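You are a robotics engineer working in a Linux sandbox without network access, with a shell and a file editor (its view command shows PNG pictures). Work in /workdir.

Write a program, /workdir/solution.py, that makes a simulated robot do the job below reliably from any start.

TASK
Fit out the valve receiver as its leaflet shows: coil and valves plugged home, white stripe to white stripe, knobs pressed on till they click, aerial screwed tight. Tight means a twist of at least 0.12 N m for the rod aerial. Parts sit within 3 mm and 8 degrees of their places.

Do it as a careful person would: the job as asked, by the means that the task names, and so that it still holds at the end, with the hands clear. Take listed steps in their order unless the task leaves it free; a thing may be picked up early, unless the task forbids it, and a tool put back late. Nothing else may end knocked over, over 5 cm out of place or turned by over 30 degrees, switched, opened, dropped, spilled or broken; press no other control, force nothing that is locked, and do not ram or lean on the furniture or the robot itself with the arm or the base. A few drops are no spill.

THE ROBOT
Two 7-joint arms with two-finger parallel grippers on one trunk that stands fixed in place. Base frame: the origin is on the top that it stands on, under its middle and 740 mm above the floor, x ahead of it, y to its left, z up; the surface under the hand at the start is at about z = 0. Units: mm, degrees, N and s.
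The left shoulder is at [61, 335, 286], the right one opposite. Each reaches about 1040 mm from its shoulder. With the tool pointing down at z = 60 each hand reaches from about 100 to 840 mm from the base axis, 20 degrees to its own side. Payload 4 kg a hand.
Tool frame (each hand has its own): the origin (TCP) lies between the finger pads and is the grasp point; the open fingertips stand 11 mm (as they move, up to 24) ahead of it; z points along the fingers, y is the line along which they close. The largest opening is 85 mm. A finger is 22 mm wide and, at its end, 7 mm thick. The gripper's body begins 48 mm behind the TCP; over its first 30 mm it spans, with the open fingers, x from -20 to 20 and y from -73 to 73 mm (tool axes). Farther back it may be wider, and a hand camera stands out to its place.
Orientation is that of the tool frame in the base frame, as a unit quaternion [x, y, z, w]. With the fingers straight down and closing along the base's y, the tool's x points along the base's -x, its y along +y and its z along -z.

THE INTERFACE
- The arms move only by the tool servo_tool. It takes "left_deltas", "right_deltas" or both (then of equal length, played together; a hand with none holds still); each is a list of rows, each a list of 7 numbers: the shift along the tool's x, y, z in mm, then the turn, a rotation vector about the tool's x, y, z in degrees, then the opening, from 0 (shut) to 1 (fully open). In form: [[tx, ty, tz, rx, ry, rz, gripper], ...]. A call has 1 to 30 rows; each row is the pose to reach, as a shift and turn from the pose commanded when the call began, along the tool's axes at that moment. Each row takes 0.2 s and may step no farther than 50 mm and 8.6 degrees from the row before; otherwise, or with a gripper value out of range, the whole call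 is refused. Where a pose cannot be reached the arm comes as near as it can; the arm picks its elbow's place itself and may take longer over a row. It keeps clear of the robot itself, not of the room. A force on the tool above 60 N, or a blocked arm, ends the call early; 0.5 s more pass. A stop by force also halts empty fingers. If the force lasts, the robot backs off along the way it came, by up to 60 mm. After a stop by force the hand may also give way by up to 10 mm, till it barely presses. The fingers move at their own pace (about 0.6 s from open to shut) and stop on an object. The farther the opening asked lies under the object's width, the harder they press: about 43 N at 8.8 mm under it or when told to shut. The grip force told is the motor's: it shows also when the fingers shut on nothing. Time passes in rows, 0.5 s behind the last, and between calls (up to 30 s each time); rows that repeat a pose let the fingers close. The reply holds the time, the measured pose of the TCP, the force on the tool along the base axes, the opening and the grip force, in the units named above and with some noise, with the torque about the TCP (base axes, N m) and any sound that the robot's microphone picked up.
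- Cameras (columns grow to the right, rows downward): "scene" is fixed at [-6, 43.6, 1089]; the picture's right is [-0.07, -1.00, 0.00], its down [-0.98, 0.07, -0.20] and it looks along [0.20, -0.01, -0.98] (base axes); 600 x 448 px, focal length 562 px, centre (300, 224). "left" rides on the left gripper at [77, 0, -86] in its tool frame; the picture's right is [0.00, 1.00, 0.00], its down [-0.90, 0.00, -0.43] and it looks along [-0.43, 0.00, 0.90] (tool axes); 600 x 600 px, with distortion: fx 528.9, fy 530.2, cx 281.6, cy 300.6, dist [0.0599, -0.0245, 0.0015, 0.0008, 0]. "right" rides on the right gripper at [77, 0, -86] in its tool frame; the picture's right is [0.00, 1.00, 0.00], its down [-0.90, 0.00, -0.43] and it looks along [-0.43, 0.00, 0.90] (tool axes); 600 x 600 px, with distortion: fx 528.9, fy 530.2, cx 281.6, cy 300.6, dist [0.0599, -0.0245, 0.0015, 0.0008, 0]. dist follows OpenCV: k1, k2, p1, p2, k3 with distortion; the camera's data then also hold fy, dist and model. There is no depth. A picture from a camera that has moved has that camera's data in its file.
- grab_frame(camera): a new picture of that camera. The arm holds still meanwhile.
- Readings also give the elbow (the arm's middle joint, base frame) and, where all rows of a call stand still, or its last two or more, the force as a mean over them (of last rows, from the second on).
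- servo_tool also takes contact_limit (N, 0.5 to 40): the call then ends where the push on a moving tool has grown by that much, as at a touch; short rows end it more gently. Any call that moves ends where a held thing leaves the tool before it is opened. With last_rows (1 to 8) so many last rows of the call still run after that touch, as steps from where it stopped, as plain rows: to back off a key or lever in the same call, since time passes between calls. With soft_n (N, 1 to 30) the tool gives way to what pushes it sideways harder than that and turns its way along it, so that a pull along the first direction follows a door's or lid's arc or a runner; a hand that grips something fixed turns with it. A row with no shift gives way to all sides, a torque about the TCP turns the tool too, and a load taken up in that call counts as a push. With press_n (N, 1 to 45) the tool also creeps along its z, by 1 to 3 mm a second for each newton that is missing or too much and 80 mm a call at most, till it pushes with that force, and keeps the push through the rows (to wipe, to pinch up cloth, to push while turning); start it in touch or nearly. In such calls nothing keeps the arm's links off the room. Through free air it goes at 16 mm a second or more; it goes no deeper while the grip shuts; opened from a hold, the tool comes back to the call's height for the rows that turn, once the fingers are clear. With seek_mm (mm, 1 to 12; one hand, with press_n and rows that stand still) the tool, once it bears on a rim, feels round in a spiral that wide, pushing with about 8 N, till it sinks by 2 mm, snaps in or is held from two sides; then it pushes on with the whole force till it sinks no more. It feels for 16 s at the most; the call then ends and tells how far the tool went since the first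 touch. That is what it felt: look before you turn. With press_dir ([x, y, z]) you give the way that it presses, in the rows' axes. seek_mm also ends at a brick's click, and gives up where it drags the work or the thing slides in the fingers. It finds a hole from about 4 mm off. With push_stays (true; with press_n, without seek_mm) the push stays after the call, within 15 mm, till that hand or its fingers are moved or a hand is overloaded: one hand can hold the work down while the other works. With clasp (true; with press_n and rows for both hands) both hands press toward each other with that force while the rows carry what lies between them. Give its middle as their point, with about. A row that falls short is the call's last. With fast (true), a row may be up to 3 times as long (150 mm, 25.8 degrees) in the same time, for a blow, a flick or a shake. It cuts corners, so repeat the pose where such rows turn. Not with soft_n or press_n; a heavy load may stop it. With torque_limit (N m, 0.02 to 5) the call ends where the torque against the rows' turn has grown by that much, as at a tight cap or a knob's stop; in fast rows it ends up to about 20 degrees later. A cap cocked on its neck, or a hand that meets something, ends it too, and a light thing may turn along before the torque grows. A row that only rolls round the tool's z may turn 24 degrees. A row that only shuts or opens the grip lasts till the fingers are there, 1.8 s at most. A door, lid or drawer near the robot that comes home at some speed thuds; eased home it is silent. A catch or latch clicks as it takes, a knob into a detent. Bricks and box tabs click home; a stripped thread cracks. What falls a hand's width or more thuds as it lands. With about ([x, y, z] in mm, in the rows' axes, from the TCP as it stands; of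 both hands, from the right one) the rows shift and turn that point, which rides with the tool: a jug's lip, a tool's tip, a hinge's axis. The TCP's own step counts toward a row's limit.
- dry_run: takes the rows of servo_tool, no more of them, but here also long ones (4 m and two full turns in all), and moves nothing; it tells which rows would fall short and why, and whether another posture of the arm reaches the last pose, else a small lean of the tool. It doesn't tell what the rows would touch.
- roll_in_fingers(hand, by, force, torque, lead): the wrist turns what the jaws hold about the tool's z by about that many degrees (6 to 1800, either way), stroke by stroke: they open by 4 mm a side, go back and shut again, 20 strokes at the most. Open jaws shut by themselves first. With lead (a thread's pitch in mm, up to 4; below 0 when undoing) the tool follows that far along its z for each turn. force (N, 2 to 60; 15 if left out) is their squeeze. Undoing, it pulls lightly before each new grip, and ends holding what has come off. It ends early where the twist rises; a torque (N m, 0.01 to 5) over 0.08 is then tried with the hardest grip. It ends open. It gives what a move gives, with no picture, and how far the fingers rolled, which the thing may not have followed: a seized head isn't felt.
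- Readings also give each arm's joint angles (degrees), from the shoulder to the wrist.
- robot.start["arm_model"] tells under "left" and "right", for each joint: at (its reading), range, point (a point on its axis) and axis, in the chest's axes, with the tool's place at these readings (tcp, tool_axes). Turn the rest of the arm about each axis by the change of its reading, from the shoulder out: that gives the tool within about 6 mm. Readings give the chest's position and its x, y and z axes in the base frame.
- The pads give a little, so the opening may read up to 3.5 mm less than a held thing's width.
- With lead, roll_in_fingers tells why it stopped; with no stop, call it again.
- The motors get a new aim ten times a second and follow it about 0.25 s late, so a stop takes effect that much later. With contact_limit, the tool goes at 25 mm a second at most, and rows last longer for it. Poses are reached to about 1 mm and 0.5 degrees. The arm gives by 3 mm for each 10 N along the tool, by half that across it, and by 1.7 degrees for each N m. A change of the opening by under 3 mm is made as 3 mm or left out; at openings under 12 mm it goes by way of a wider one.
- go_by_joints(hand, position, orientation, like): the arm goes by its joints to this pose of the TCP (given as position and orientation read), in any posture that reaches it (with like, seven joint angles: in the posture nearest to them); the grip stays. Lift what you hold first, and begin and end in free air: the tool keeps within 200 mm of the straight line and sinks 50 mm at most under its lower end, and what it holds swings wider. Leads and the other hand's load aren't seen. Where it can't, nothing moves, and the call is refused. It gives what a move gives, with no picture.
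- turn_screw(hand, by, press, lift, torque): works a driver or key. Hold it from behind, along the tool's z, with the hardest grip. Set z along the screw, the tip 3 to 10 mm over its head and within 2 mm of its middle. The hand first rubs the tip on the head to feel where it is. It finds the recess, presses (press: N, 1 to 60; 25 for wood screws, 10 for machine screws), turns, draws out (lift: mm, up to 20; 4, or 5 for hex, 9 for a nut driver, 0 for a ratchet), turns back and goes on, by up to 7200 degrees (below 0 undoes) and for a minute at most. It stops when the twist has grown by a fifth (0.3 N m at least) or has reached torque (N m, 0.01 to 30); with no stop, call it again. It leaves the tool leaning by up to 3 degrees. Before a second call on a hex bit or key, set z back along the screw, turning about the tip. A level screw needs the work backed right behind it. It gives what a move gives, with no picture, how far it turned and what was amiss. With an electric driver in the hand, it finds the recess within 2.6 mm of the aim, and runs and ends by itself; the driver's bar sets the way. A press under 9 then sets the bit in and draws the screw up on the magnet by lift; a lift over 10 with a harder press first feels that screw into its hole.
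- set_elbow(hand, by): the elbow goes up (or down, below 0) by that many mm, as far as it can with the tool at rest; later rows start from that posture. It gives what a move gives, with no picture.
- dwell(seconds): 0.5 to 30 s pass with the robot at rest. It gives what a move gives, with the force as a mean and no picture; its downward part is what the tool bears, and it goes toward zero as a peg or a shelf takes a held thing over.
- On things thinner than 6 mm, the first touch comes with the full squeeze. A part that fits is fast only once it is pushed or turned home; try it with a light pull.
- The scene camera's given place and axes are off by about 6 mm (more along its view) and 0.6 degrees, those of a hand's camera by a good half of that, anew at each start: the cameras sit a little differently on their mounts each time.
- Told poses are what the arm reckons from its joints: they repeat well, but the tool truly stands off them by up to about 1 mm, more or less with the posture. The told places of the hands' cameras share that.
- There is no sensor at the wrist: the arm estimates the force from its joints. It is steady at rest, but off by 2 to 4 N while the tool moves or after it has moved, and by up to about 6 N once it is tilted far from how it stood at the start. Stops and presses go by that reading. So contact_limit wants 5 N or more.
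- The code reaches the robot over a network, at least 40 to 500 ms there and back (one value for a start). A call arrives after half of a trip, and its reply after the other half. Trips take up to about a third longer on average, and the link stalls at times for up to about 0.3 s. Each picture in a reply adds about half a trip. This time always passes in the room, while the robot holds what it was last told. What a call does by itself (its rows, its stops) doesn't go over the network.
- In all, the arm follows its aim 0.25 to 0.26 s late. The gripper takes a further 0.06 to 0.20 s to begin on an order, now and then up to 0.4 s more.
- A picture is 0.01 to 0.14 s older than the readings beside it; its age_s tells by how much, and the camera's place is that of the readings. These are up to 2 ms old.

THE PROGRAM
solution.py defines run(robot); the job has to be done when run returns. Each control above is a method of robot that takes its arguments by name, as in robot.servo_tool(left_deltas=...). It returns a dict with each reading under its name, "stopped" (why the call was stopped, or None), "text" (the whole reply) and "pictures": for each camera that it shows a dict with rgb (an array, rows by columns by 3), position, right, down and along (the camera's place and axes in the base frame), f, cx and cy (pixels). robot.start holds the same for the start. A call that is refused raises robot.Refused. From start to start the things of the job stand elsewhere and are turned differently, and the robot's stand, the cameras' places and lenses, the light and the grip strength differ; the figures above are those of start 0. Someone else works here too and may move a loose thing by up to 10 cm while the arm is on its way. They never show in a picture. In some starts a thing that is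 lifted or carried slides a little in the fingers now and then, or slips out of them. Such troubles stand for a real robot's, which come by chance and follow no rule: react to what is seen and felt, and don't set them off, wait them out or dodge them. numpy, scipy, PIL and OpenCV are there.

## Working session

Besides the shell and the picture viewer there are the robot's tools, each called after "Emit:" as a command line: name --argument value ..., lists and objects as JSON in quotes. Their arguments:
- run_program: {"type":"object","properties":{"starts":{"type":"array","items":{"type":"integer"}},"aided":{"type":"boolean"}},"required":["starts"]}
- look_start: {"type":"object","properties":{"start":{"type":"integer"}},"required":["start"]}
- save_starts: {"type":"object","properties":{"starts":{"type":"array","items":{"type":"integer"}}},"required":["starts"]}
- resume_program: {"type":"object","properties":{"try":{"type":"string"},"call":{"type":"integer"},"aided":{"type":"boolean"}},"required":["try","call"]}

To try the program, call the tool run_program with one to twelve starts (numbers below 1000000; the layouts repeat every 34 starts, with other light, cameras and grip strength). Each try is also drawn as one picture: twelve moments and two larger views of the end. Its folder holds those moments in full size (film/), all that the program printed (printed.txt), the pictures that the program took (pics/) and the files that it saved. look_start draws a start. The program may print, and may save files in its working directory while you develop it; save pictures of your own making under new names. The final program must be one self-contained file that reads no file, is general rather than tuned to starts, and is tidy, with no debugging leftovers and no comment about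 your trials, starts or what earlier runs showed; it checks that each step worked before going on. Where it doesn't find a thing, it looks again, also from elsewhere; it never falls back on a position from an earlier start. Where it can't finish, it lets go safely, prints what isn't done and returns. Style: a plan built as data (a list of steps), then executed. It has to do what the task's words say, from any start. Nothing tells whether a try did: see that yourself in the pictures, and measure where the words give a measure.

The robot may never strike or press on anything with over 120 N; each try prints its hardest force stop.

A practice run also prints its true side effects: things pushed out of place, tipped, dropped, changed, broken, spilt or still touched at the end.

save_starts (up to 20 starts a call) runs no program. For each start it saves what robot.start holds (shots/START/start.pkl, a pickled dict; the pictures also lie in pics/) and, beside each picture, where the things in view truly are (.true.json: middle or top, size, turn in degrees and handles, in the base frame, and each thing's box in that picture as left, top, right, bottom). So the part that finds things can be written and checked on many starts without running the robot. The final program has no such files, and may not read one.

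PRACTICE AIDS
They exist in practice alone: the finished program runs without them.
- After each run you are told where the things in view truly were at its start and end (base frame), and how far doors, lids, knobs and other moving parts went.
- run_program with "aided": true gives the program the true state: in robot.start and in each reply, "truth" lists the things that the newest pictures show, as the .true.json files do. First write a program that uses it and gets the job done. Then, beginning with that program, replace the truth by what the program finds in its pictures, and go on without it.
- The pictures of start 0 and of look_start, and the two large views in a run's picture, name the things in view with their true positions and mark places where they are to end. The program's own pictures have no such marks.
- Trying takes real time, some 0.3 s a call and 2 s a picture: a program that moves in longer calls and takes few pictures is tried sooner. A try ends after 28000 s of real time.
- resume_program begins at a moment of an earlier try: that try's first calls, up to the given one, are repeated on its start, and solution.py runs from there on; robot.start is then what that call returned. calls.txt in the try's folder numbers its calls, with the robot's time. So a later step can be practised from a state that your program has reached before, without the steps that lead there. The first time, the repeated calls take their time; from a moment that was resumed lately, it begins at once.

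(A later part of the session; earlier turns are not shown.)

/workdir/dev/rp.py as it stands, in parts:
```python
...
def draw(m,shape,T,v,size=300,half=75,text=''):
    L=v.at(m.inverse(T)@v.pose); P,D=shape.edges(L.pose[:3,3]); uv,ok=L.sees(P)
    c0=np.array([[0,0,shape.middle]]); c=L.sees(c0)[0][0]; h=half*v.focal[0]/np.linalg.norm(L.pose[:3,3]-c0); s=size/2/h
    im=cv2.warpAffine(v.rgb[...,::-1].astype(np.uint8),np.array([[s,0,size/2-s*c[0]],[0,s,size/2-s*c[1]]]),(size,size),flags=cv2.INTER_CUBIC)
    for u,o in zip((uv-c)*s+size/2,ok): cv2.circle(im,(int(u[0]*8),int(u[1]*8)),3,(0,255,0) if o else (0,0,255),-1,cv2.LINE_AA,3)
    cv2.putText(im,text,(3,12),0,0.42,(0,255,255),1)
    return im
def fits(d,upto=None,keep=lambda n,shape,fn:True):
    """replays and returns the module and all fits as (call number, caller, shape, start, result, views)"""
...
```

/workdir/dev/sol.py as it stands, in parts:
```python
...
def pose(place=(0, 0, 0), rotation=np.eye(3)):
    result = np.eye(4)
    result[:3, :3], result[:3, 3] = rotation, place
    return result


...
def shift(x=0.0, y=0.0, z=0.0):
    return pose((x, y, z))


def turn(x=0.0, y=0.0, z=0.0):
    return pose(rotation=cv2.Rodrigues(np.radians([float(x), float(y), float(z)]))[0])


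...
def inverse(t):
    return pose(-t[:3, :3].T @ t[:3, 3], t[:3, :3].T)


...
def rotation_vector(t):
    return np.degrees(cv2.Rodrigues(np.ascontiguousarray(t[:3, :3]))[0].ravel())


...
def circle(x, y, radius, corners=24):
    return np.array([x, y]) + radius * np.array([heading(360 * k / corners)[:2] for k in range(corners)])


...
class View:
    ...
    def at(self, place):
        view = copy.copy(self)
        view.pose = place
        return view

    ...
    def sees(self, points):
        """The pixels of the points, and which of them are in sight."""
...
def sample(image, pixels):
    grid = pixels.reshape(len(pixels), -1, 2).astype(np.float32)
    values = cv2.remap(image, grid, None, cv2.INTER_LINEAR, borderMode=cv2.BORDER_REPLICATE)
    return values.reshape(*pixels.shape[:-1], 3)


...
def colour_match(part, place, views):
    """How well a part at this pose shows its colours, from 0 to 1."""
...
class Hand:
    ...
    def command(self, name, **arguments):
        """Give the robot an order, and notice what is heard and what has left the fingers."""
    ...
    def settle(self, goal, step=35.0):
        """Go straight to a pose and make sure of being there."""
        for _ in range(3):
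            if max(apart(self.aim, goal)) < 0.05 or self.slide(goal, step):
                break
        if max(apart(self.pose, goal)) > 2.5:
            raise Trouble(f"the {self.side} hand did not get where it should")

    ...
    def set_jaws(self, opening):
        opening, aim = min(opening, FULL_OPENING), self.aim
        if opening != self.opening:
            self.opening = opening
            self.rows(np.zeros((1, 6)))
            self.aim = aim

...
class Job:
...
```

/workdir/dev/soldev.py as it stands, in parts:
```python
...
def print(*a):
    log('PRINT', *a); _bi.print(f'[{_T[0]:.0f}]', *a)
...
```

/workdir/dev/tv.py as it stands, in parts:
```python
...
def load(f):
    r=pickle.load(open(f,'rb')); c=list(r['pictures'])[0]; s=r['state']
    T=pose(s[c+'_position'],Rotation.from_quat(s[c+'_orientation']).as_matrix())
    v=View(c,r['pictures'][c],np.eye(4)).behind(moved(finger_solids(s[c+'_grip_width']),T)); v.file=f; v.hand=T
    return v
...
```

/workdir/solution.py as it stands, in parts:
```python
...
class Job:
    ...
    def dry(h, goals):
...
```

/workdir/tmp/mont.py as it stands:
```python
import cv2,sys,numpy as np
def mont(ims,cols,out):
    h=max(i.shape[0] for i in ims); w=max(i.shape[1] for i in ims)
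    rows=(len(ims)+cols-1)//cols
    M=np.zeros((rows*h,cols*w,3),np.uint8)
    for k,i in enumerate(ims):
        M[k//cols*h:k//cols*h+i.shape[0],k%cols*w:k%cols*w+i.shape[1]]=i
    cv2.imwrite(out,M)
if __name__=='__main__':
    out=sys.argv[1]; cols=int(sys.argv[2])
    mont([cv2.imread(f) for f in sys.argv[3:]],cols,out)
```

```bash
cd /workdir && python - <<'E'
import pickle,re,collections
out,_,_=pickle.load(open('runs/021_start3/dry.pkl','rb'))
print(collections.Counter(re.sub(r'\[.*\]','[]',o[-1].split('degrees;',1)[-1]) for o in out))
E
grep -n -A60 'put_down' runs/019_start2/log.txt | cut -c1-150 | grep -v 'confirm \|go_by' | head -40
```

```text
Counter({' no clear posture reaches the last pose from here)': 90, 'every row is in reach': 83, ' no clear posture reaches the last pose from here; it does with the tool turned by [] degrees about the base axes)': 65, ' another posture of the arm reaches the last pose)': 2})
137: 273.4   > put_down left
140- 287.6     #80 servo l [ 360.9 -205.8  106.1] J [60 52 -1 63  1 65 59] F [-0.1  0.8  1.2] w 33.6 41.2 tz -0.06 
141- 292.3     #81 servo l [ 361.  -205.9   72.1] J [60 54 -1 65  1 61 59] F [0.1 1.1 5.5] w 33.6 41.1 tz -0.03 {'contact_limit': 5.0} stopped in row 
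142- 293.4     #82 servo l [ 361.  -205.9   72. ] J [60 54 -1 65  1 61 59] F [0.1 1.  4.9] w 54.0 0.1 tz -0.02 
143- 294.7     #83 servo l [ 360.7 -206.   132.1] J [60 50 -1 61  1 69 58] F [-0.3 -0.3  1.1] w 54.0 0.1 tz -0.03 
144- 296.5     #84 servo l [ 360.6 -205.7  240.8] J [60 46 -2 49  2 85 58] F [0.4 1.  1.8] w 54.0 0.1 tz -0.04 
145- 296.5 > push_home green coil
146- 296.5   > pick_up green coil
147- 296.5     > close_in green coil
148- 296.5       choose_grasp green coil right cost 10 w 32/52 at [ 361.2 -205.6   71.6] lean 0 on part [ 0.  -0.  50.2]
149- 296.5       > look_twice right
152- 309.2         #87 pic right
154- 311.1         #89 pic right
156- 311.1       find green coil False 0.11 [ 361.3 -205.6   21.5] [  0   0 100]
158- 311.1       find green coil False 0.11 [ 361.3 -205.6   21.5] [  0   0 100]
159- 311.1       TROUBLE the green coil is not where it was
160- 311.1 PRINT Trouble: the green coil is not where it was.
161- 311.1 > recover 
162- 311.1 > push_home green coil
163- 311.1   > pick_up green coil
164- 311.1     > find_again green coil
166- 318.1       #91 servo l [307.2 309.6 389.3] J [  9 -28   0 116   4  67 -10] F [ 1.2 -0.5  2.5] w 84.8 0.1 tz -0.11 
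167- 318.1       #92 pic left
169- 324.7       #94 pic right
171- 331.2       #96 pic right
174- 340.0       #99 pic left
175- 340.0       confirm_cabinet  0.78 [273.  -53.1  86.9  -0.2  -1.2   2.5]
178- 340.0       find green coil False -
185- 349.5       #101 pic left
187- 352.2       #103 pic right
189- 356.2       #105 pic right
192- 363.4       #108 pic left
193- 363.4       confirm_cabinet  0.76 [273.6 -53.   87.1   0.   -1.2   2.5]
196- 363.4       find orange knob False -
197- 363.4       find green coil False -
```

```bash
cd /workdir && python dev/rp.py runs/019_start2 89 coil 60 && ls runs/019_start2/pics | sed -n 1,60p | tr '\n' ' ' | cut -c1-600; sed -n 196,260p runs/019_start2/log.txt | grep 'find \|confirm ' | cut -c1-130 | head -30
```

```text
000_left.json 000_left.png 000_right.json 000_right.png 000_scene.json 000_scene.png 003_left.json 003_left.png 006_right.json 006_right.png 009_right.json 009_right.png 013_left.json 013_left.png 019_left.json 019_left.png 022_left.json 022_left.png 025_left.json 025_left.png 030_right.json 030_right.png 033_right.json 033_right.png 036_right.json 036_right.png 039_right.json 039_right.png 041_right.json 041_right.png 046_right.json 046_right.png 053_right.json 053_right.png 058_right.json 058_right.png 059_left.json 059_left.png 070_right.json 070_right.png 072_right.json 072_right.png 075_r
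 363.4       find orange knob False -
 363.4       find green coil False -
 363.4       confirm rod aerial True 0.51 [ 282.4 -330.9   26.7] [ -1   0 100]
 363.4       confirm gold valve True 0.52 [ 380.6 -388.4   26. ] [ 17 -98  -4]
 363.4       confirm cream knob True 0.51 [295.3 232.7   9.5] [  1  -1 100]
 363.4       confirm silver valve True 0.39 [357.2 265.6  24.5] [100   7   4]
 363.4       confirm clear valve True 0.41 [539.1 112.8  26.9] [-86 -51   6]
 399.1       confirm red valve True 0.46 [260.7 102.1  23.5] [-86  52   1]
 399.1       find orange knob True 0.48 [ 507.3 -361.    10.2] [ -2   0 100]
 399.1       find green coil False -
 399.1       confirm rod aerial True 0.52 [ 281.6 -330.6   25.8] [  0   0 100]
 399.1       confirm gold valve True 0.50 [ 380.  -388.1   24.9] [ 18 -98  -3]
 399.1       confirm cream knob True 0.43 [295.  232.7   9.5] [  1  -1 100]
 399.1       confirm silver valve True 0.37 [357.1 265.9  23.1] [100   4   8]
 399.1       confirm clear valve True 0.44 [538.3 113.5  26.6] [-85 -52   6]
 429.5       confirm red valve True 0.43 [260.7 102.6  23.5] [-86  51   1]
 429.5       confirm orange knob True 0.48 [ 507.2 -361.3   11. ] [ -1   1 100]
 429.5       find green coil False -
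 429.5       confirm rod aerial True 0.53 [ 282.1 -330.8   26.7] [  0   0 100]
 429.5       confirm gold valve True 0.49 [ 380.1 -388.3   25.9] [ 18 -98  -3]
 429.5       confirm cream knob True 0.47 [294.7 232.7   9.3] [  1  -1 100]
 429.5       confirm silver valve True 0.38 [357.2 264.9  20.4] [99  8  6]
 429.5       confirm clear valve True 0.44 [538.4 113.8  26.8] [-85 -52   7]
 452.6       confirm red valve True 0.50 [261.2 102.   23.9] [-86  52   0]
 452.6       confirm orange knob False 0.00 [ 507.2 -361.3   11. ] [ -1   1 100]
 452.6       find orange knob False -
 452.6       find green coil False -
 452.6       confirm rod aerial True 0.50 [ 282.4 -330.6   26.3] [ -1   0 100]
```

View /workdir/tmp/a.png

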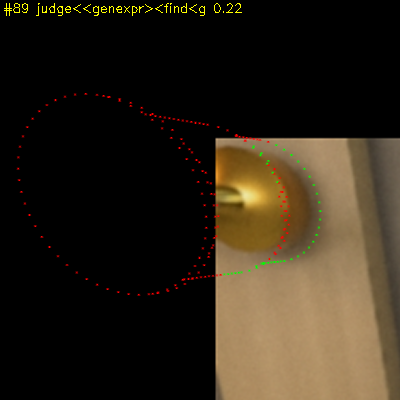

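```bash
cd /workdir && cat > tmp/t23.py <<'E'
import sys; sys.path.insert(0,'dev')
from rp import *
d=sys.argv[1]; n=int(sys.argv[2])
m,F=fits(d,n+12,lambda k,s,fn:k in (n,99) and 'coil' in getattr(s,'name','') and '_sc' not in fn and (k==99 or 'confirm' in fn))
f=F[0]; print(len(F),f[1],f[4].support, m.colour_match(f[2],f[4].pose,f[5]))
ims=[draw(m,f[2],f[4].pose,v,400,50) for v in f[4].views]
ims+=[draw(m,f[2],f[4].pose,v,400,50) for v in F[-1][5] if v.sees(f[4].pose[None,:3,3])[1][0]][:2]
mont(ims,4,'tmp/a.png')
for v in f[4].views:
    L=v.at(m.inverse(f[4].pose)@v.pose); px,_=L.sees(np.c_[m.circle(0,0,9,8),np.full(8,73)]); print(np.round(m.sample(v.tones,px)*100))
E
python tmp/t23.py runs/019_start2 89
```

```text
22 judge<confirm<g<refresh 0.623370568478657 0.03147054463624954
[[ 43.  23. -38.]
 [ 45.  23. -36.]
 [ 44.  23. -35.]
 [ 42.  20. -30.]
 [ 39.  17. -28.]
 [ 40.  18. -33.]
 [ 43.  21. -37.]
 [ 42.  22. -40.]]
```

View /workdir/tmp/a.png

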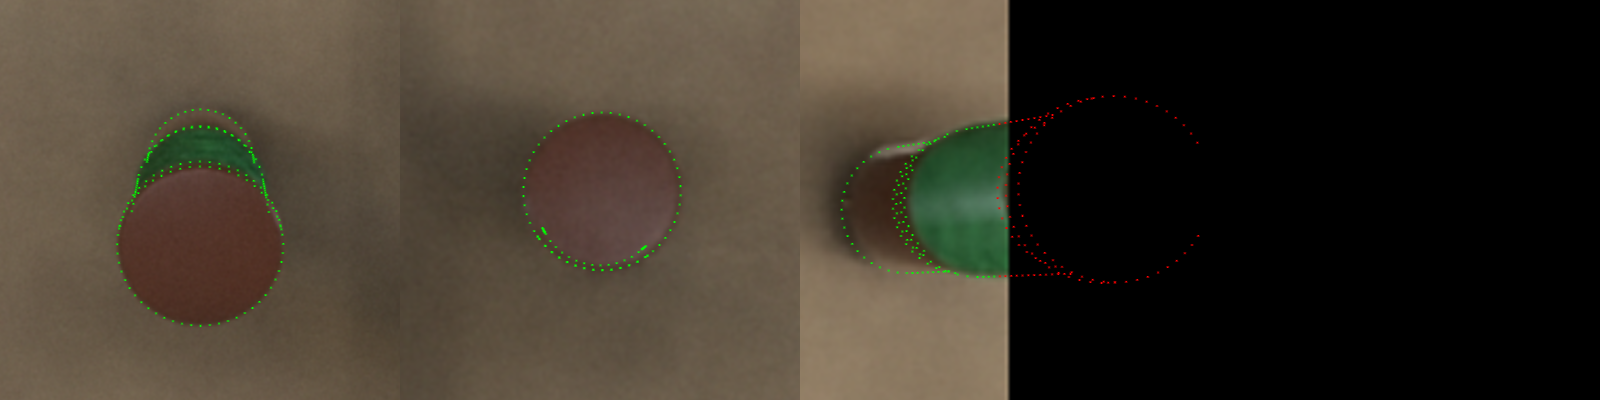

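```bash
cd /workdir && for s in 4 5; do grep -E 'check_slip|TROUBLE|press_down|standing_proud|stripe|inspect (left|right) \[|heard|PRINT' runs/019_start$s/log.txt | uniq -f1 | sed -E 's/ +/ /g; s/J \[[^]]*\]//' | cut -c1-120; echo; done
```

```text
 173.7 stripe 52.5 0.36 [-0.4 0.6 54.6] [ 1.3 -3.8 -99.9] [-0.2 -0.5 -1.3 -0.2 0.1 -0.2]
 173.7 inspect left [-0.2 -0.6 47.5] [ -0. 1.5 -100. ]
 189.7 check_slip left [ 3.3 34.9 39.7]
 191.1 check_slip left [ 1.9 40.6 39.7]
 195.0 standing_proud left [-0.1 -0. 9.7 -0.1 0.2 -0.1]
 201.6 standing_proud left [ 0. 0.1 6.5 -0.1 0.3 -0.1]
 205.8 #75 servo l [369.5 53.1 138.2]  F [-1.6 2.9 17.6] w 33.3 41.2 tz 0.03 heard: snap
 280.6 stripe 72.5 0.40 [ 0. -0.4 66. ] [ -0.3 0.1 -100. ] [-0.2 -1.4 1.1 0.3 0. -0.1]
 280.6 inspect right [ 0. -0.4 58.4] [ -0.3 0.6 -100. ]
 289.3 check_slip right [ 0.8 67. 65.3]
 290.7 check_slip right [ 1. 65.6 65.3]
 294.8 standing_proud right [-0.2 0.2 9.8 0. 0. 0.1]
 301.9 standing_proud right [-0.3 0.2 5.3 0.1 -0.1 0.2]
 304.7 #131 servo r [365.2 -8.4 148.2]  F [-0.5 -1.8 11.7] w 30.1 41.3 tz 0.19 heard: snap
 354.7 TROUBLE the gold valve has shifted in the right hand
 354.7 PRINT Trouble: the gold valve has shifted in the right hand.
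 365.7 TROUBLE the gold valve has shifted in the right hand
 365.7 PRINT Trouble: the gold valve has shifted in the right hand.
 415.0 stripe 82.5 0.43 [-0.6 -0.5 65.8] [ 0.8 2. -100. ] [-0.5 -1.4 1.1 0.1 0. -0.2]
 415.0 inspect left [-0.6 -0.1 58.3] [ 0.9 0.2 -100. ]
 426.2 check_slip left [ 1.1 60.9 56.4]
 427.6 check_slip left [ 1.3 61.9 56.4]
 431.6 standing_proud left [-0.2 0.2 10.6 0.1 -0.1 0. ]
 437.5 standing_proud left [-0. 0.3 5.8 0.1 -0.1 0. ]
 440.3 #196 servo l [362.2 -70.3 147.8]  F [-1.2 1.9 14.2] w 30.1 42.0 tz 0.08 heard: snap
 514.8 stripe 82.0 0.32 [ 0.4 0. 63. ] [ 2.2 -1.8 -100. ] [-0.4 -1.7 1.9 0.4 0. -0.1]
 514.8 inspect right [ 0.5 -0.3 56.8] [ 0.4 0.1 -100. ]
 535.0 check_slip right [ 2. 59.5 61.3]
 536.4 check_slip right [ 3. 57.4 61.3]
 540.8 standing_proud right [-0.3 -0.3 5.1 0.1 0.1 -0. ]
 545.7 standing_proud right [-0.6 0.2 2.7 0.2 0.3 -0. ]
 548.5 #247 servo r [ 359.2 -131.8 144.3]  F [0.3 1.7 9.3] w 34.9 41.3 tz -0.03 heard: snap
 626.0 stripe 81.5 0.32 [ 0.3 1.6 81.8] [ -0.1 -3.6 -99.9] [ 0.1 -1.4 0.8 0.2 -0.1 0.2]
 626.0 inspect right [ 0.3 1.3 74.5] [ -0.6 -1.9 -100. ]
 647.8 check_slip right [ 1.3 59.6 59.1]
 649.2 check_slip right [ 0.9 58. 59.1]
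 653.4 standing_proud right [-0.2 -0. 7.5 -0.1 -0. -0.1]
 658.5 standing_proud right [-0.1 0.2 5.3 -0.1 0.1 0. ]
 661.3 #300 servo r [ 354.8 -193.8 164.2]  F [ 0.4 -0.5 9.7] w 41.6 41.9 tz 0.14 heard: snap
 719.7 standing_proud left [ 0. -0.5 0.8 -0.2 0.2 -100.2]
 723.1 standing_proud left [ 0. -0.5 0.7 -0.2 0.2 -100.2]
 733.8 > press_down left cream knob
 748.0 #345 servo l [298.4 33.7 119.9]  F [-5.5 8.6 38.5] w 0.0 31.6 tz 0.11 heard: snap
 751.0 press_down left cream knob proud -0.3
 807.2 standing_proud right [ 0.1 0.8 1.3 0.1 -0.3 60.1]
 810.7 standing_proud right [-0. 1. 1.2 0.1 -0.2 60.1]
 814.9 #377 servo r [290.5 -96.2 105.3]  F [-3.7 -7.4 32.3] w 46.1 41.4 tz 0.06 heard: snap
 869.1 inspect right [11. -0.6 98.3] [-13.9 0.4 -99. ]
 881.8 check_slip right [ 1. 64.2 67.4]
 883.2 check_slip right [ 1.6 67.7 67.4]
 887.6 standing_proud right [ 0.3 0. 6.7 0.2 -0.2 130. ]
1236.9 PRINT The rod aerial takes a twist of 0.14 N m.
1243.3 PRINT The receiver is fitted out.

 173.0 stripe 72.0 0.30 [-0.6 -0.5 60.8] [ 1.6 0.8 -100. ] [ 0.2 0.1 -0.7 -0.1 0.1 -0.2]
 173.0 inspect left [-0.4 -0.6 47.5] [ 0.4 1.6 -100. ]
 190.6 check_slip left [ 1.3 47.9 47.3]
 192.2 check_slip left [ 2.9 51.7 47.3]
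 196.6 standing_proud left [-0.1 -0.1 9.8 0. -0.1 -0.2]
 201.7 standing_proud left [ 0.1 -0.2 9. 0. -0.1 -0.2]
 208.9 #75 servo l [279.8 56.1 137.7]  F [-5.3 6.2 27.8] w 33.6 40.2 tz 0.01 heard: snap
 282.5 stripe 112.5 0.41 [-0.1 -0. 67.9] [ 0.7 -0.2 -100. ] [ 0.3 -0.6 0.1 0.2 0. 0. ]
 282.5 inspect right [-0. -0. 59.8] [ 0.6 -0.2 -100. ]
 300.3 check_slip right [ 2.5 67.5 61.8]
 301.9 check_slip right [ 1.9 64. 61.8]
 306.7 standing_proud right [ 0.3 0.1 3.6 0.1 -0.1 0.2]
 311.8 standing_proud right [ 0.3 0.1 3. -0.1 -0.2 0.2]
 316.3 #127 servo r [274.4 -5.8 146.9]  F [-1.4 -4.6 15.9] w 30.3 41.1 tz -0.04 heard: snap
 398.0 stripe 83.5 0.38 [-0.4 -0.4 73.6] [ 0.3 0.9 -100. ] [ 0.2 -0.5 1.8 0.1 0. 0. ]
 398.0 inspect left [-0.5 -0.3 58.9] [ 0.5 0.8 -100. ]
 417.4 check_slip left [ 0.5 62.9 63.2]
 419.0 check_slip left [ 0.4 66.9 63.2]
 423.8 standing_proud left [-0.2 -0.1 6.6 0.2 0.1 -0.1]
 429.0 standing_proud left [ 0.1 0.1 5.4 0.2 0.2 -0.1]
 433.5 #181 servo l [267.7 -67.1 148. ]  F [-5.8 5.1 18.9] w 30.0 41.2 tz 0.04 heard: snap
 508.6 stripe 82.5 0.33 [ 1.1 -0.3 64.4] [ 0.6 -0.1 -100. ] [ 0.7 -0.7 0.2 0. 0. 0.1]
 508.6 inspect right [ 1.2 -0.4 55.3] [ -0.6 -0.3 -100. ]
 530.3 check_slip right [ 2.2 63.6 59.3]
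 532.0 check_slip right [ 2.2 58.4 59.3]
 536.6 standing_proud right [ 0.2 0.2 6.7 -0.1 0. -0.1]
 542.8 standing_proud right [-0.2 0.5 3.8 -0.1 0.1 -0.2]
 545.8 #234 servo r [ 263.6 -128.4 143.9]  F [-0.5 -4.6 10.2] w 34.8 40.5 tz -0.15 heard: snap
 628.2 stripe 82.5 0.38 [ 1.3 0.7 83.4] [ 0.6 -4.5 -99.9] [ 0.9 -0.6 -0.1 0.1 -0. 0.2]
 628.2 inspect right [ 1.2 0.1 74.3] [ -0.6 -0.4 -100. ]
 650.0 check_slip right [ 1.5 59.5 55.9]
 651.7 check_slip right [ 1.1 55.8 55.9]
 656.1 standing_proud right [ 0.3 0.7 7.5 0.2 -0.2 -0.1]
 662.4 standing_proud right [ 0.3 0.9 4.6 0.1 -0.1 0. ]
 665.4 #288 servo r [ 257.5 -190. 163.5]  F [-1.4 -3.5 11.8] w 41.7 40.6 tz 0.05 heard: snap
 711.2 standing_proud left [ 0. -0.2 10.8 -0. -0. 149.9]
 718.0 standing_proud left [ -0.2 -0.9 0.3 -0.1 0.3 149.9]
 721.0 #319 servo l [210.1 38.7 106.7]  F [-5.1 3.6 21.5] w 27.3 40.6 tz 0.14 heard: snap
 778.1 standing_proud right [ 0.1 0.7 0.8 0.1 -0. 0.1]
 780.7 standing_proud right [-0. 1. 0.8 0.1 -0. -0. ]
 786.4 #351 servo r [196.1 -90.8 100.2]  F [-1.5 -5.2 30.6] w 45.3 40.4 tz -0.02 heard: snap
 841.4 inspect right [12.1 0.5 97.1] [-13.5 -0.4 -99.1]
 854.5 check_slip right [ 3.6 64. 62.8]
 856.1 check_slip right [ 3.6 66.3 62.8]
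 860.9 standing_proud right [ -0.1 0.1 6. -0.3 -0.1 -179.8]
1116.9 PRINT The rod aerial takes a twist of 0.20 N m.
1123.6 PRINT The receiver is fitted out.
```

```bash
cd /workdir && awk '$1>=335 && $1<=392' runs/019_start4/log.txt | sed -E 's/ +/ /g' | cut -c1-140;  awk '$1>=887 && $1<=1240' runs/019_start4/log.txt | sed -E 's/ +/ /g; s/J \[[^]]*\]//' | cut -c1-190 | awk 'NR<34 || /roll/'; awk '$1>=1100' runs/019_start4/log.txt | grep -o 'w [0-9.]* [0-9.]* tz [-0-9.]*' | tr '\n' ';' | sed 's/w //g; s/tz //g'
```

```text
 335.8 #145 servo r [ 252.9 -371.6 86.8] J [ 10 38 22 120 -6 60 -162] F [ 1.7 -0.7 -0.6] w 42.2 0.0 tz -0.1 
 339.0 #146 servo r [ 217.5 -373. 38. ] J [ 11 44 24 128 -11 47 -156] F [ 3.4 -1.3 0.9] w 42.2 0.0 tz -0.14 {'contact_limit': 8}
 340.5 #147 servo r [ 217.7 -372.9 38.1] J [ 11 44 24 128 -11 47 -156] F [ 3.5 -0.8 1.3] w 29.4 42.0 tz -0.13 
 342.1 #148 servo r [ 217.6 -373.1 62.6] J [ 12 40 25 128 -9 51 -157] F [ 3.1 -0.2 -2. ] w 29.4 41.8 tz 0.07 
 344.1 #149 servo r [ 217.1 -373.2 248.6] J [ 20 14 33 116 2 87 -165] F [ 2.7 -0.5 -1.2] w 29.4 42.0 tz 0.01 
 344.1 > hand_over right
 344.1 #150 pic right
 344.1 check_hold right 0.64 [10.5 -0.1 24.8] [-79.9 -0.7 -60.1]
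 349.0 #151 go_by r [349.7 -8.7 287.8] J [ 32 8 0 108 -28 53 -107] F [ 2.5 -1.1 -0.1] w 29.4 41.7 tz 0.07 
 350.3 #152 servo l [332.4 352.4 329.8] J [ -5 -4 0 107 0 78 0] F [ 0.7 -1.2 0.2] w 54.4 0.1 tz 0.08 
 354.7 #153 go_by l [349.5 51.7 379. ] J [ 12 2 -14 98 -25 70 70] F [2.7 2.5 0. ] w 54.4 0.1 tz -0.19 
 354.7 #154 pic right
 354.7 #155 pic left
 354.7 check_hold right 0.66 [11. -0.4 24.3] [-81.7 -0.1 -57.7]
 354.7 TROUBLE the gold valve has shifted in the right hand
 354.7 PRINT Trouble: the gold valve has shifted in the right hand.
 354.7 > recover 
 354.7 > push_home gold valve
 354.7 > hand_over right
 354.7 #156 pic right
 354.7 check_hold right 0.67 [10.5 -0.1 25.1] [-81.1 -0.8 -58.4]
 360.2 #157 go_by l [332.1 352.9 330.2] J [ -4 -5 0 107 0 78 0] F [ 1.6 -0.5 1.5] w 54.4 0.1 tz 0.1 
 361.2 #158 servo r [349.7 -8.8 287.7] J [ 32 8 0 108 -29 52 -106] F [ 2.1 -0.9 0.2] w 29.4 41.4 tz 0.06 
 365.7 #159 go_by l [350.1 52.9 378.6] J [ 12 2 -13 98 -26 70 71] F [1.7 1.7 0.4] w 54.4 0.0 tz -0.17 
 365.7 #160 pic right
 365.7 #161 pic left
 365.7 check_hold right 0.72 [11. -0.3 24.6] [-81.6 -0.4 -57.8]
 365.7 TROUBLE the gold valve has shifted in the right hand
 365.7 PRINT Trouble: the gold valve has shifted in the right hand.
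 365.7 > recover 
 365.7 > push_home gold valve
 365.7 > hand_over right
 365.7 #162 pic right
 365.7 check_hold right 0.69 [10.6 -0. 25.3] [-81.2 -1. -58.3]
 371.2 #163 go_by l [332.1 352.3 329.7] J [ -4 -4 1 107 0 78 0] F [ 1.2 -2. 1.4] w 54.4 0.1 tz 0.01 
 372.2 #164 servo r [349.6 -8.9 287.5] J [ 32 8 0 108 -29 52 -105] F [ 1.9 -0.8 0.1] w 29.4 42.2 tz 0.03 
 376.7 #165 go_by l [349.7 52.3 378.2] J [ 13 2 -13 98 -26 70 71] F [1.4 1.4 0.7] w 54.4 0.0 tz -0.11 
 376.7 #166 pic right
 376.7 #167 pic left
 376.7 check_hold right 0.70 [11. -0.4 24.7] [-81.6 -0.2 -57.9]
 378.4 #168 servo l [348.4 46.7 364.4] J [ 13 2 -13 101 -26 66 72] F [0.9 2.7 2.5] w 54.4 0.1 tz -0.11 
 381.6 #169 servo l [349.7 19.8 313. ] J [ 16 6 -16 106 -26 55 71] F [0.8 0.8 1.1] w 54.4 0.1 tz -0.05 {'contact_limit': 8}
 382.8 #170 servo l [349.7 19.9 313.3] J [ 16 6 -16 106 -26 55 71] F [0.6 1. 1.6] w 30.1 41.7 tz 0.0 
 384.0 #171 servo r [349.8 -8.8 287.5] J [ 32 8 0 108 -29 52 -105] F [ 1.8 -0.7 0.7] w 59.5 0.0 tz 0.02 
 385.2 #172 servo r [349.7 -32.9 332.4] J [ 29 4 1 104 -27 61 -106] F [ 1.2 0.9 -0.2] w 59.5 0.1 tz 0.01 
 385.2 > line_up left
 385.2 > inspect left
 386.4 #173 servo r [349.7 -32.8 332.4] J [ 29 4 1 104 -27 61 -106] F [ 1.2 1. -0.3] w 85.1 0.0 tz 0.01 
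 388.9 #174 go_by r [350.2 -47.6 315.7] J [ 18 4 6 118 -54 60 -72] F [-0.3 0. 1.3] w 85.1 0.1 tz -0.14 
 887.6 #411 servo r [ 283. -188.3 186.3]  F [ 1.4 -1.2 -0.8] w 7.0 41.4 tz 0.03 {'contact_limit': 5.0} stopped in row 13 (right hand): the force on the tool changed by as much as was asked; 
 887.6 standing_proud right [ 0.3 0. 6.7 0.2 -0.2 130. ]
 888.8 #412 servo r [ 283. -188.3 186.3]  F [ 1.2 -1.5 2.1] w 25.0 0.1 tz 0.01 
 890.0 #413 servo r [ 282.8 -187.9 245.1]  F [ 2.3 0. -0.5] w 25.0 0.1 tz -0.1 
 891.3 #414 go_by r [ 281.2 -190.3 240.6]  F [ 1.3 -1. 0.7] w 25.0 0.1 tz 0.0 
 891.3 > run_down right rod aerial
 892.9 #415 servo r [ 281.5 -189.3 185.9]  F [-0.2 -0.9 1.5] w 25.0 0.1 tz -0.1 
 924.7 #416 roll_ r [ 280.7 -189.8 184.3]  F [ 1.3 -0.6 0.1] w 14.1 0.0 tz -0.05 {'by': 360} fingers rolled: 360.0 strokes: 4
 925.7 #417 servo r [ 280.8 -189.8 184.4]  F [ 1.2 -0.6 0.5] w 14.1 0.0 tz -0.08 
 957.6 #418 roll_ r [ 280.9 -190. 183.2]  F [ 0.8 -0.3 0.7] w 14.1 0.1 tz -0.13 {'by': 360} fingers rolled: 360.0 strokes: 4
 958.6 #419 servo r [ 280.7 -189.9 183.3]  F [ 1.1 -0.4 0.5] w 14.1 0.1 tz -0.08 
 990.4 #420 roll_ r [ 280.2 -190.1 182.3]  F [ 0. 0. -0.3] w 13.4 0.0 tz 0.08 {'by': 360} fingers rolled: 360.0 strokes: 4
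 991.4 #421 servo r [ 280.5 -189.3 182.3]  F [ 0. -0.4 -0.3] w 13.4 0.2 tz 0.07 
1023.4 #422 roll_ r [ 280.1 -190.1 181. ]  F [ 1.2 -0.4 1.7] w 13.4 0.0 tz -0.08 {'by': 360} fingers rolled: 360.0 strokes: 4
1024.4 #423 servo r [ 281.1 -188.9 181.7]  F [ 0.8 -0.3 0.9] w 13.4 0.0 tz -0.01 
1056.5 #424 roll_ r [ 280.4 -189.9 180.2]  F [ 0.6 -1.1 0.2] w 13.4 0.1 tz 0.03 {'by': 360} fingers rolled: 360.0 strokes: 4
1057.5 #425 servo r [ 281.1 -188.9 180.3]  F [ 0.5 -0.7 0.4] w 13.4 0.1 tz 0.02 
1096.0 #426 roll_ r [ 280.3 -189.5 178.7]  F [0.7 0.1 0.6] w 13.4 0.1 tz 0.01 {'by': 360} fingers rolled: 333.0 strokes: 5 stopped: the twist at the wrist rose to the torque asked for
1096.0 > tighten right rod aerial
1097.3 #427 servo r [ 280.3 -189.6 178.7]  F [0.7 0.2 0.6] w 16.6 0.1 tz 0.02 
1098.7 #428 servo r [ 281.5 -189.2 180.4]  F [-0.5 0.1 0.4] w 16.6 0.1 tz -0.03 
1099.9 #429 servo r [ 280.8 -188.9 180.3]  F [-2. 1.6 0.1] w 7.0 41.4 tz -0.03 
1102.9 #430 servo r [ 281.1 -189.7 180.2]  F [ 0.2 -0.9 0.6] w 7.0 41.3 tz 0.11 
1104.7 #431 servo r [ 281.3 -189.5 180.3]  F [ 0.4 -1.1 1.2] w 16.6 0.0 tz 0.04 
1106.8 #432 servo r [ 281.3 -189.3 180.3]  F [ 0.5 -1.2 0.5] w 16.6 0.0 tz 0.05 
1108.0 #433 servo r [ 280.8 -188.9 180.3]  F [-0.4 -0.2 0.3] w 7.7 40.8 tz 0.05 
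1110.2 #434 servo r [ 281.1 -189.5 180.1]  F [ 0. -1.4 1.3] w 7.0 40.8 tz 0.19 
1111.3 #435 servo r [ 281.1 -189.5 180. ]  F [-0.2 -0.7 1.2] w 16.6 0.0 tz 0.08 
1113.5 #436 servo r [ 281.1 -189.4 180.4]  F [ 0.6 -0.2 0.7] w 16.6 0.0 tz 0.02 
1114.7 #437 servo r [ 280.8 -189.1 180.3]  F [-0.6 1.1 0.5] w 7.7 41.0 tz 0.02 
1116.9 #438 servo r [ 281.3 -189.5 180.1]  F [ 0.5 -1.2 0.5] w 7.0 40.7 tz 0.02 
1117.9 #439 servo r [ 281.3 -189.5 180.1]  F [ 0.1 -0.5 0.4] w 16.6 0.1 tz -0.08 
1120.1 #440 servo r [ 281. -189.2 180.4]  F [0.8 0.7 0.4] w 16.6 0.0 tz -0.03 
7.0 41.3 0.11;16.6 0.0 0.04;16.6 0.0 0.05;7.7 40.8 0.05;7.0 40.8 0.19;16.6 0.0 0.08;16.6 0.0 0.02;7.7 41.0 0.02;7.0 40.7 0.02;16.6 0.1 -0.08;16.6 0.0 -0.03;7.7 41.0 -0.07;7.0 41.1 0.09;16.6 0.2 -0.07;16.6 0.0 0.06;7.7 41.1 0.06;7.0 41.1 0.22;16.6 0.1 0.08;16.6 0.0 0.0;7.7 41.2 0.01;7.0 41.7 0.06;16.6 0.0 -0.01;16.6 0.1 -0.07;7.7 41.3 -0.02;7.0 41.4 0.05;16.6 0.1 -0.04;16.6 0.0 0.07;7.7 41.0 0.09;7.0 40.8 0.14;16.6 0.1 0.06;16.6 0.1 0.02;7.7 41.2 0.06;7.0 41.4 0.02;16.6 0.0 -0.02;16.6 0.1 -0.04;7.7 41.2 -0.07;7.0 41.3 0.07;16.6 0.1 -0.1;16.6 0.2 0.01;7.7 40.8 0.01;7.0 40.9 0.1;16.6 0.1 0.08;16.6 0.1 0.01;7.7 41.4 0.0;7.0 41.2 0.09;16.6 0.1 -0.02;16.6 0.0 0.08;7.7 40.9 0.06;7.0 41.6 0.19;16.6 0.1 0.1;16.6 0.0 0.03;7.7 40.9 0.04;7.0 40.7 0.09;16.6 0.1 -0.02;16.6 0.1 0.08;7.7 40.9 0.08;7.0 41.4 0.15;16.6 0.0 -0.03;16.6 0.0 0.0;7.7 41.5 0.0;7.0 41.6 0.21;16.6 0.1 0.03;16.6 0.1 -0.04;7.7 40.9 -0.05;7.0 41.4 0.14;16.6 0.1 0.06;16.6 0.1 0.11;7.7 41.2 0.1;7.0 41.3 0.13;16.6 0.1 0.03;16.6 0.0 -0.06;7.7 41.0 -0.03;7.0 41.2 0.09;16.6 0.1 -0.02;16.6 0.1 -0.1;7.7 40.6 -0.12;7.0 41.4 0.03;16.6 0.0 -0.14;25.0 0.1 -0.15;25.0 0.0 0.07;25.0 0.0 0.0;25.0 0.1 0.02;
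```

```bash
cd /workdir && cat dev/sol.py > solution.py && cat >> solution.py <<'E'

def run(robot):
    job = Job(robot); R = job.right; R.opening = R.width
    grip = shift(0.8, 0.2, 1.6) @ R.pose
    def truth():
        r = robot.grab_frame(camera='right')
        return [(t.get('middle'), t.get('turn'), {k: v for k, v in t.items() if k not in ('middle', 'turn', 'name', 'box', 'size')}) for t in r['truth'] if 'aerial' in t['name']]
    print(truth())
    def stroke(g, shut, limit, slow=1):
        R.set_jaws(20); R.settle(g @ turn(z=-20)); t0 = R.twist
        if shut: R.set_jaws(0)
        w = R.width; a = R.aim
        rows = [[0, 0, 0, 0, 0, 40 * k / (7 * slow), R.opening / 85] for k in range(1, 7 * slow + 1)]
        r = R.command('servo_tool', right_deltas=rows + rows[-1:] * 2, **({'torque_limit': limit} if limit else {}))
        got = rotation_vector(inverse(a) @ R.pose)[2]; held = R.twist
        R.set_jaws(20)
        return f'{w:.1f}/{got:.0f}{"S" if r["stopped"] else ""}/{held - R.twist:.2f}'
    for limit in (0.08, 0.12, 0.16):
        print('open', limit, [stroke(grip, False, limit) for _ in range(4)])
    for limit in (0.12, 0.15, 0.18, 0.22, 0.3):
        print('rod', limit, [stroke(grip, True, limit) for _ in range(4)])
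    print(truth())
    for limit in (0.15, 0.18, 0.22, 0.26):
        print('ball', limit, [stroke(shift(z=25) @ grip, True, limit) for _ in range(4)])
    print(truth())
E
```

```text
(no output)
```

Emit:
resume_program --try "019_start4" --call 426 --aided true

```text
start 4: the program ran to its end; ended at 1352 s after 172 calls; force stops 0; side effects: none; picture: runs/022_start4/film.png
truly, at the start (base frame, mm): receiver cabinet middle [328.0, -68.0, 49.0], turned -93.0 degrees; green coil middle [442.0, -110.0, 25.0], turned 3.0 degrees; red valve middle [206.0, 26.0, 24.0], turned -160.0 degrees; gold valve middle [230.0, -374.0, 24.0], turned 89.0 degrees; silver valve middle [455.0, 211.0, 26.0], turned 45.0 degrees; clear valve middle [331.0, 300.0, 26.0], turned 28.0 degrees; small cream knob middle [416.0, 266.0, 19.0], turned -67.0 degrees; large orange knob middle [393.0, -395.0, 19.0], turned 22.0 degrees; rod aerial middle [224.0, -307.0, 88.0], turned 87.0 degrees; valve receiver leaflet middle [639.0, -85.0, 133.0], turned -87.0 degrees; beige work board middle [318.0, -68.0, 17.0], turned -93.0 degrees
truly, at the end (base frame, mm): receiver cabinet middle [328.0, -68.0, 49.0], turned -94.0 degrees; green coil middle [370.0, 53.0, 119.0], turned -94.0 degrees; red valve middle [366.0, -9.0, 124.0], turned -94.0 degrees; gold valve middle [362.0, -71.0, 124.0], turned -94.0 degrees; silver valve middle [358.0, -132.0, 129.0], turned -94.0 degrees; clear valve middle [354.0, -194.0, 133.0], turned -94.0 degrees; small cream knob middle [298.0, 34.0, 86.0], turned 100.0 degrees; large orange knob middle [290.0, -96.0, 86.0], turned -12.0 degrees; rod aerial middle [280.0, -190.0, 142.0], turned 122.0 degrees; beige work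 board middle [318.0, -68.0, 17.0], turned -93.0 degrees; valve receiver leaflet middle [639.0, -85.0, 133.0], turned -87.0 degrees
[(None, None, {'centre': [280.0, -190.0, 142.0], 'yaw': 129.0, 'tilt': 0, 'foot_top_z': [79.0, 204.0]})]
open 0.08 ['19.5/17S/0.00', '19.5/3S/0.00', '19.5/18S/0.00', '19.5/11S/0.00']
open 0.12 ['19.5/40/0.00', '19.5/40/0.00', '19.5/40/0.00', '19.5/7S/0.00']
open 0.16 ['19.5/40/0.00', '19.5/40/0.00', '19.5/40/0.00', '19.5/40/0.00']
rod 0.12 ['7.0/1S/-0.16', '7.0/1S/-0.17', '7.0/2S/-0.17', '7.0/1S/-0.10']
rod 0.15 ['7.0/2S/-0.22', '7.0/1S/-0.16', '7.0/1S/-0.14', '7.0/2S/-0.15']
rod 0.18 ['7.0/2S/-0.13', '7.0/11S/-0.17', '7.7/1S/-0.03', '7.7/2S/-0.18']
rod 0.22 ['7.0/10S/-0.22', '7.7/12S/-0.15', '7.7/4S/-0.19', '7.7/7S/-0.17']
rod 0.3 ['7.7/40/0.07', '7.7/13S/-0.18', '7.7/39/0.10', '7.7/12S/-0.14']
[(None, None, {'centre': [280.0, -190.0, 142.0], 'yaw': 122.0, 'tilt': 0, 'foot_top_z': [79.0, 204.0]})]
ball 0.15 ['9.6/15S/-0.08', '9.6/39/0.03', '9.6/15S/-0.10', '9.6/40/0.04']
ball 0.18 ['9.6/40/0.07', '9.6/40/0.08', '9.6/20S/-0.12', '9.6/9S/-0.11']
ball 0.22 ['9.6/39/0.06', '9.6/31S/-0.09', '9.6/32S/-0.07', '9.6/40/0.02']
ball 0.26 ['9.6/40/0.11', '9.6/40/-0.03', '9.6/40/0.10', '9.6/40/0.06']
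[(None, None, {'centre': [280.0, -190.0, 142.0], 'yaw': 122.0, 'tilt': 0, 'foot_top_z': [79.0, 204.0]})]
```

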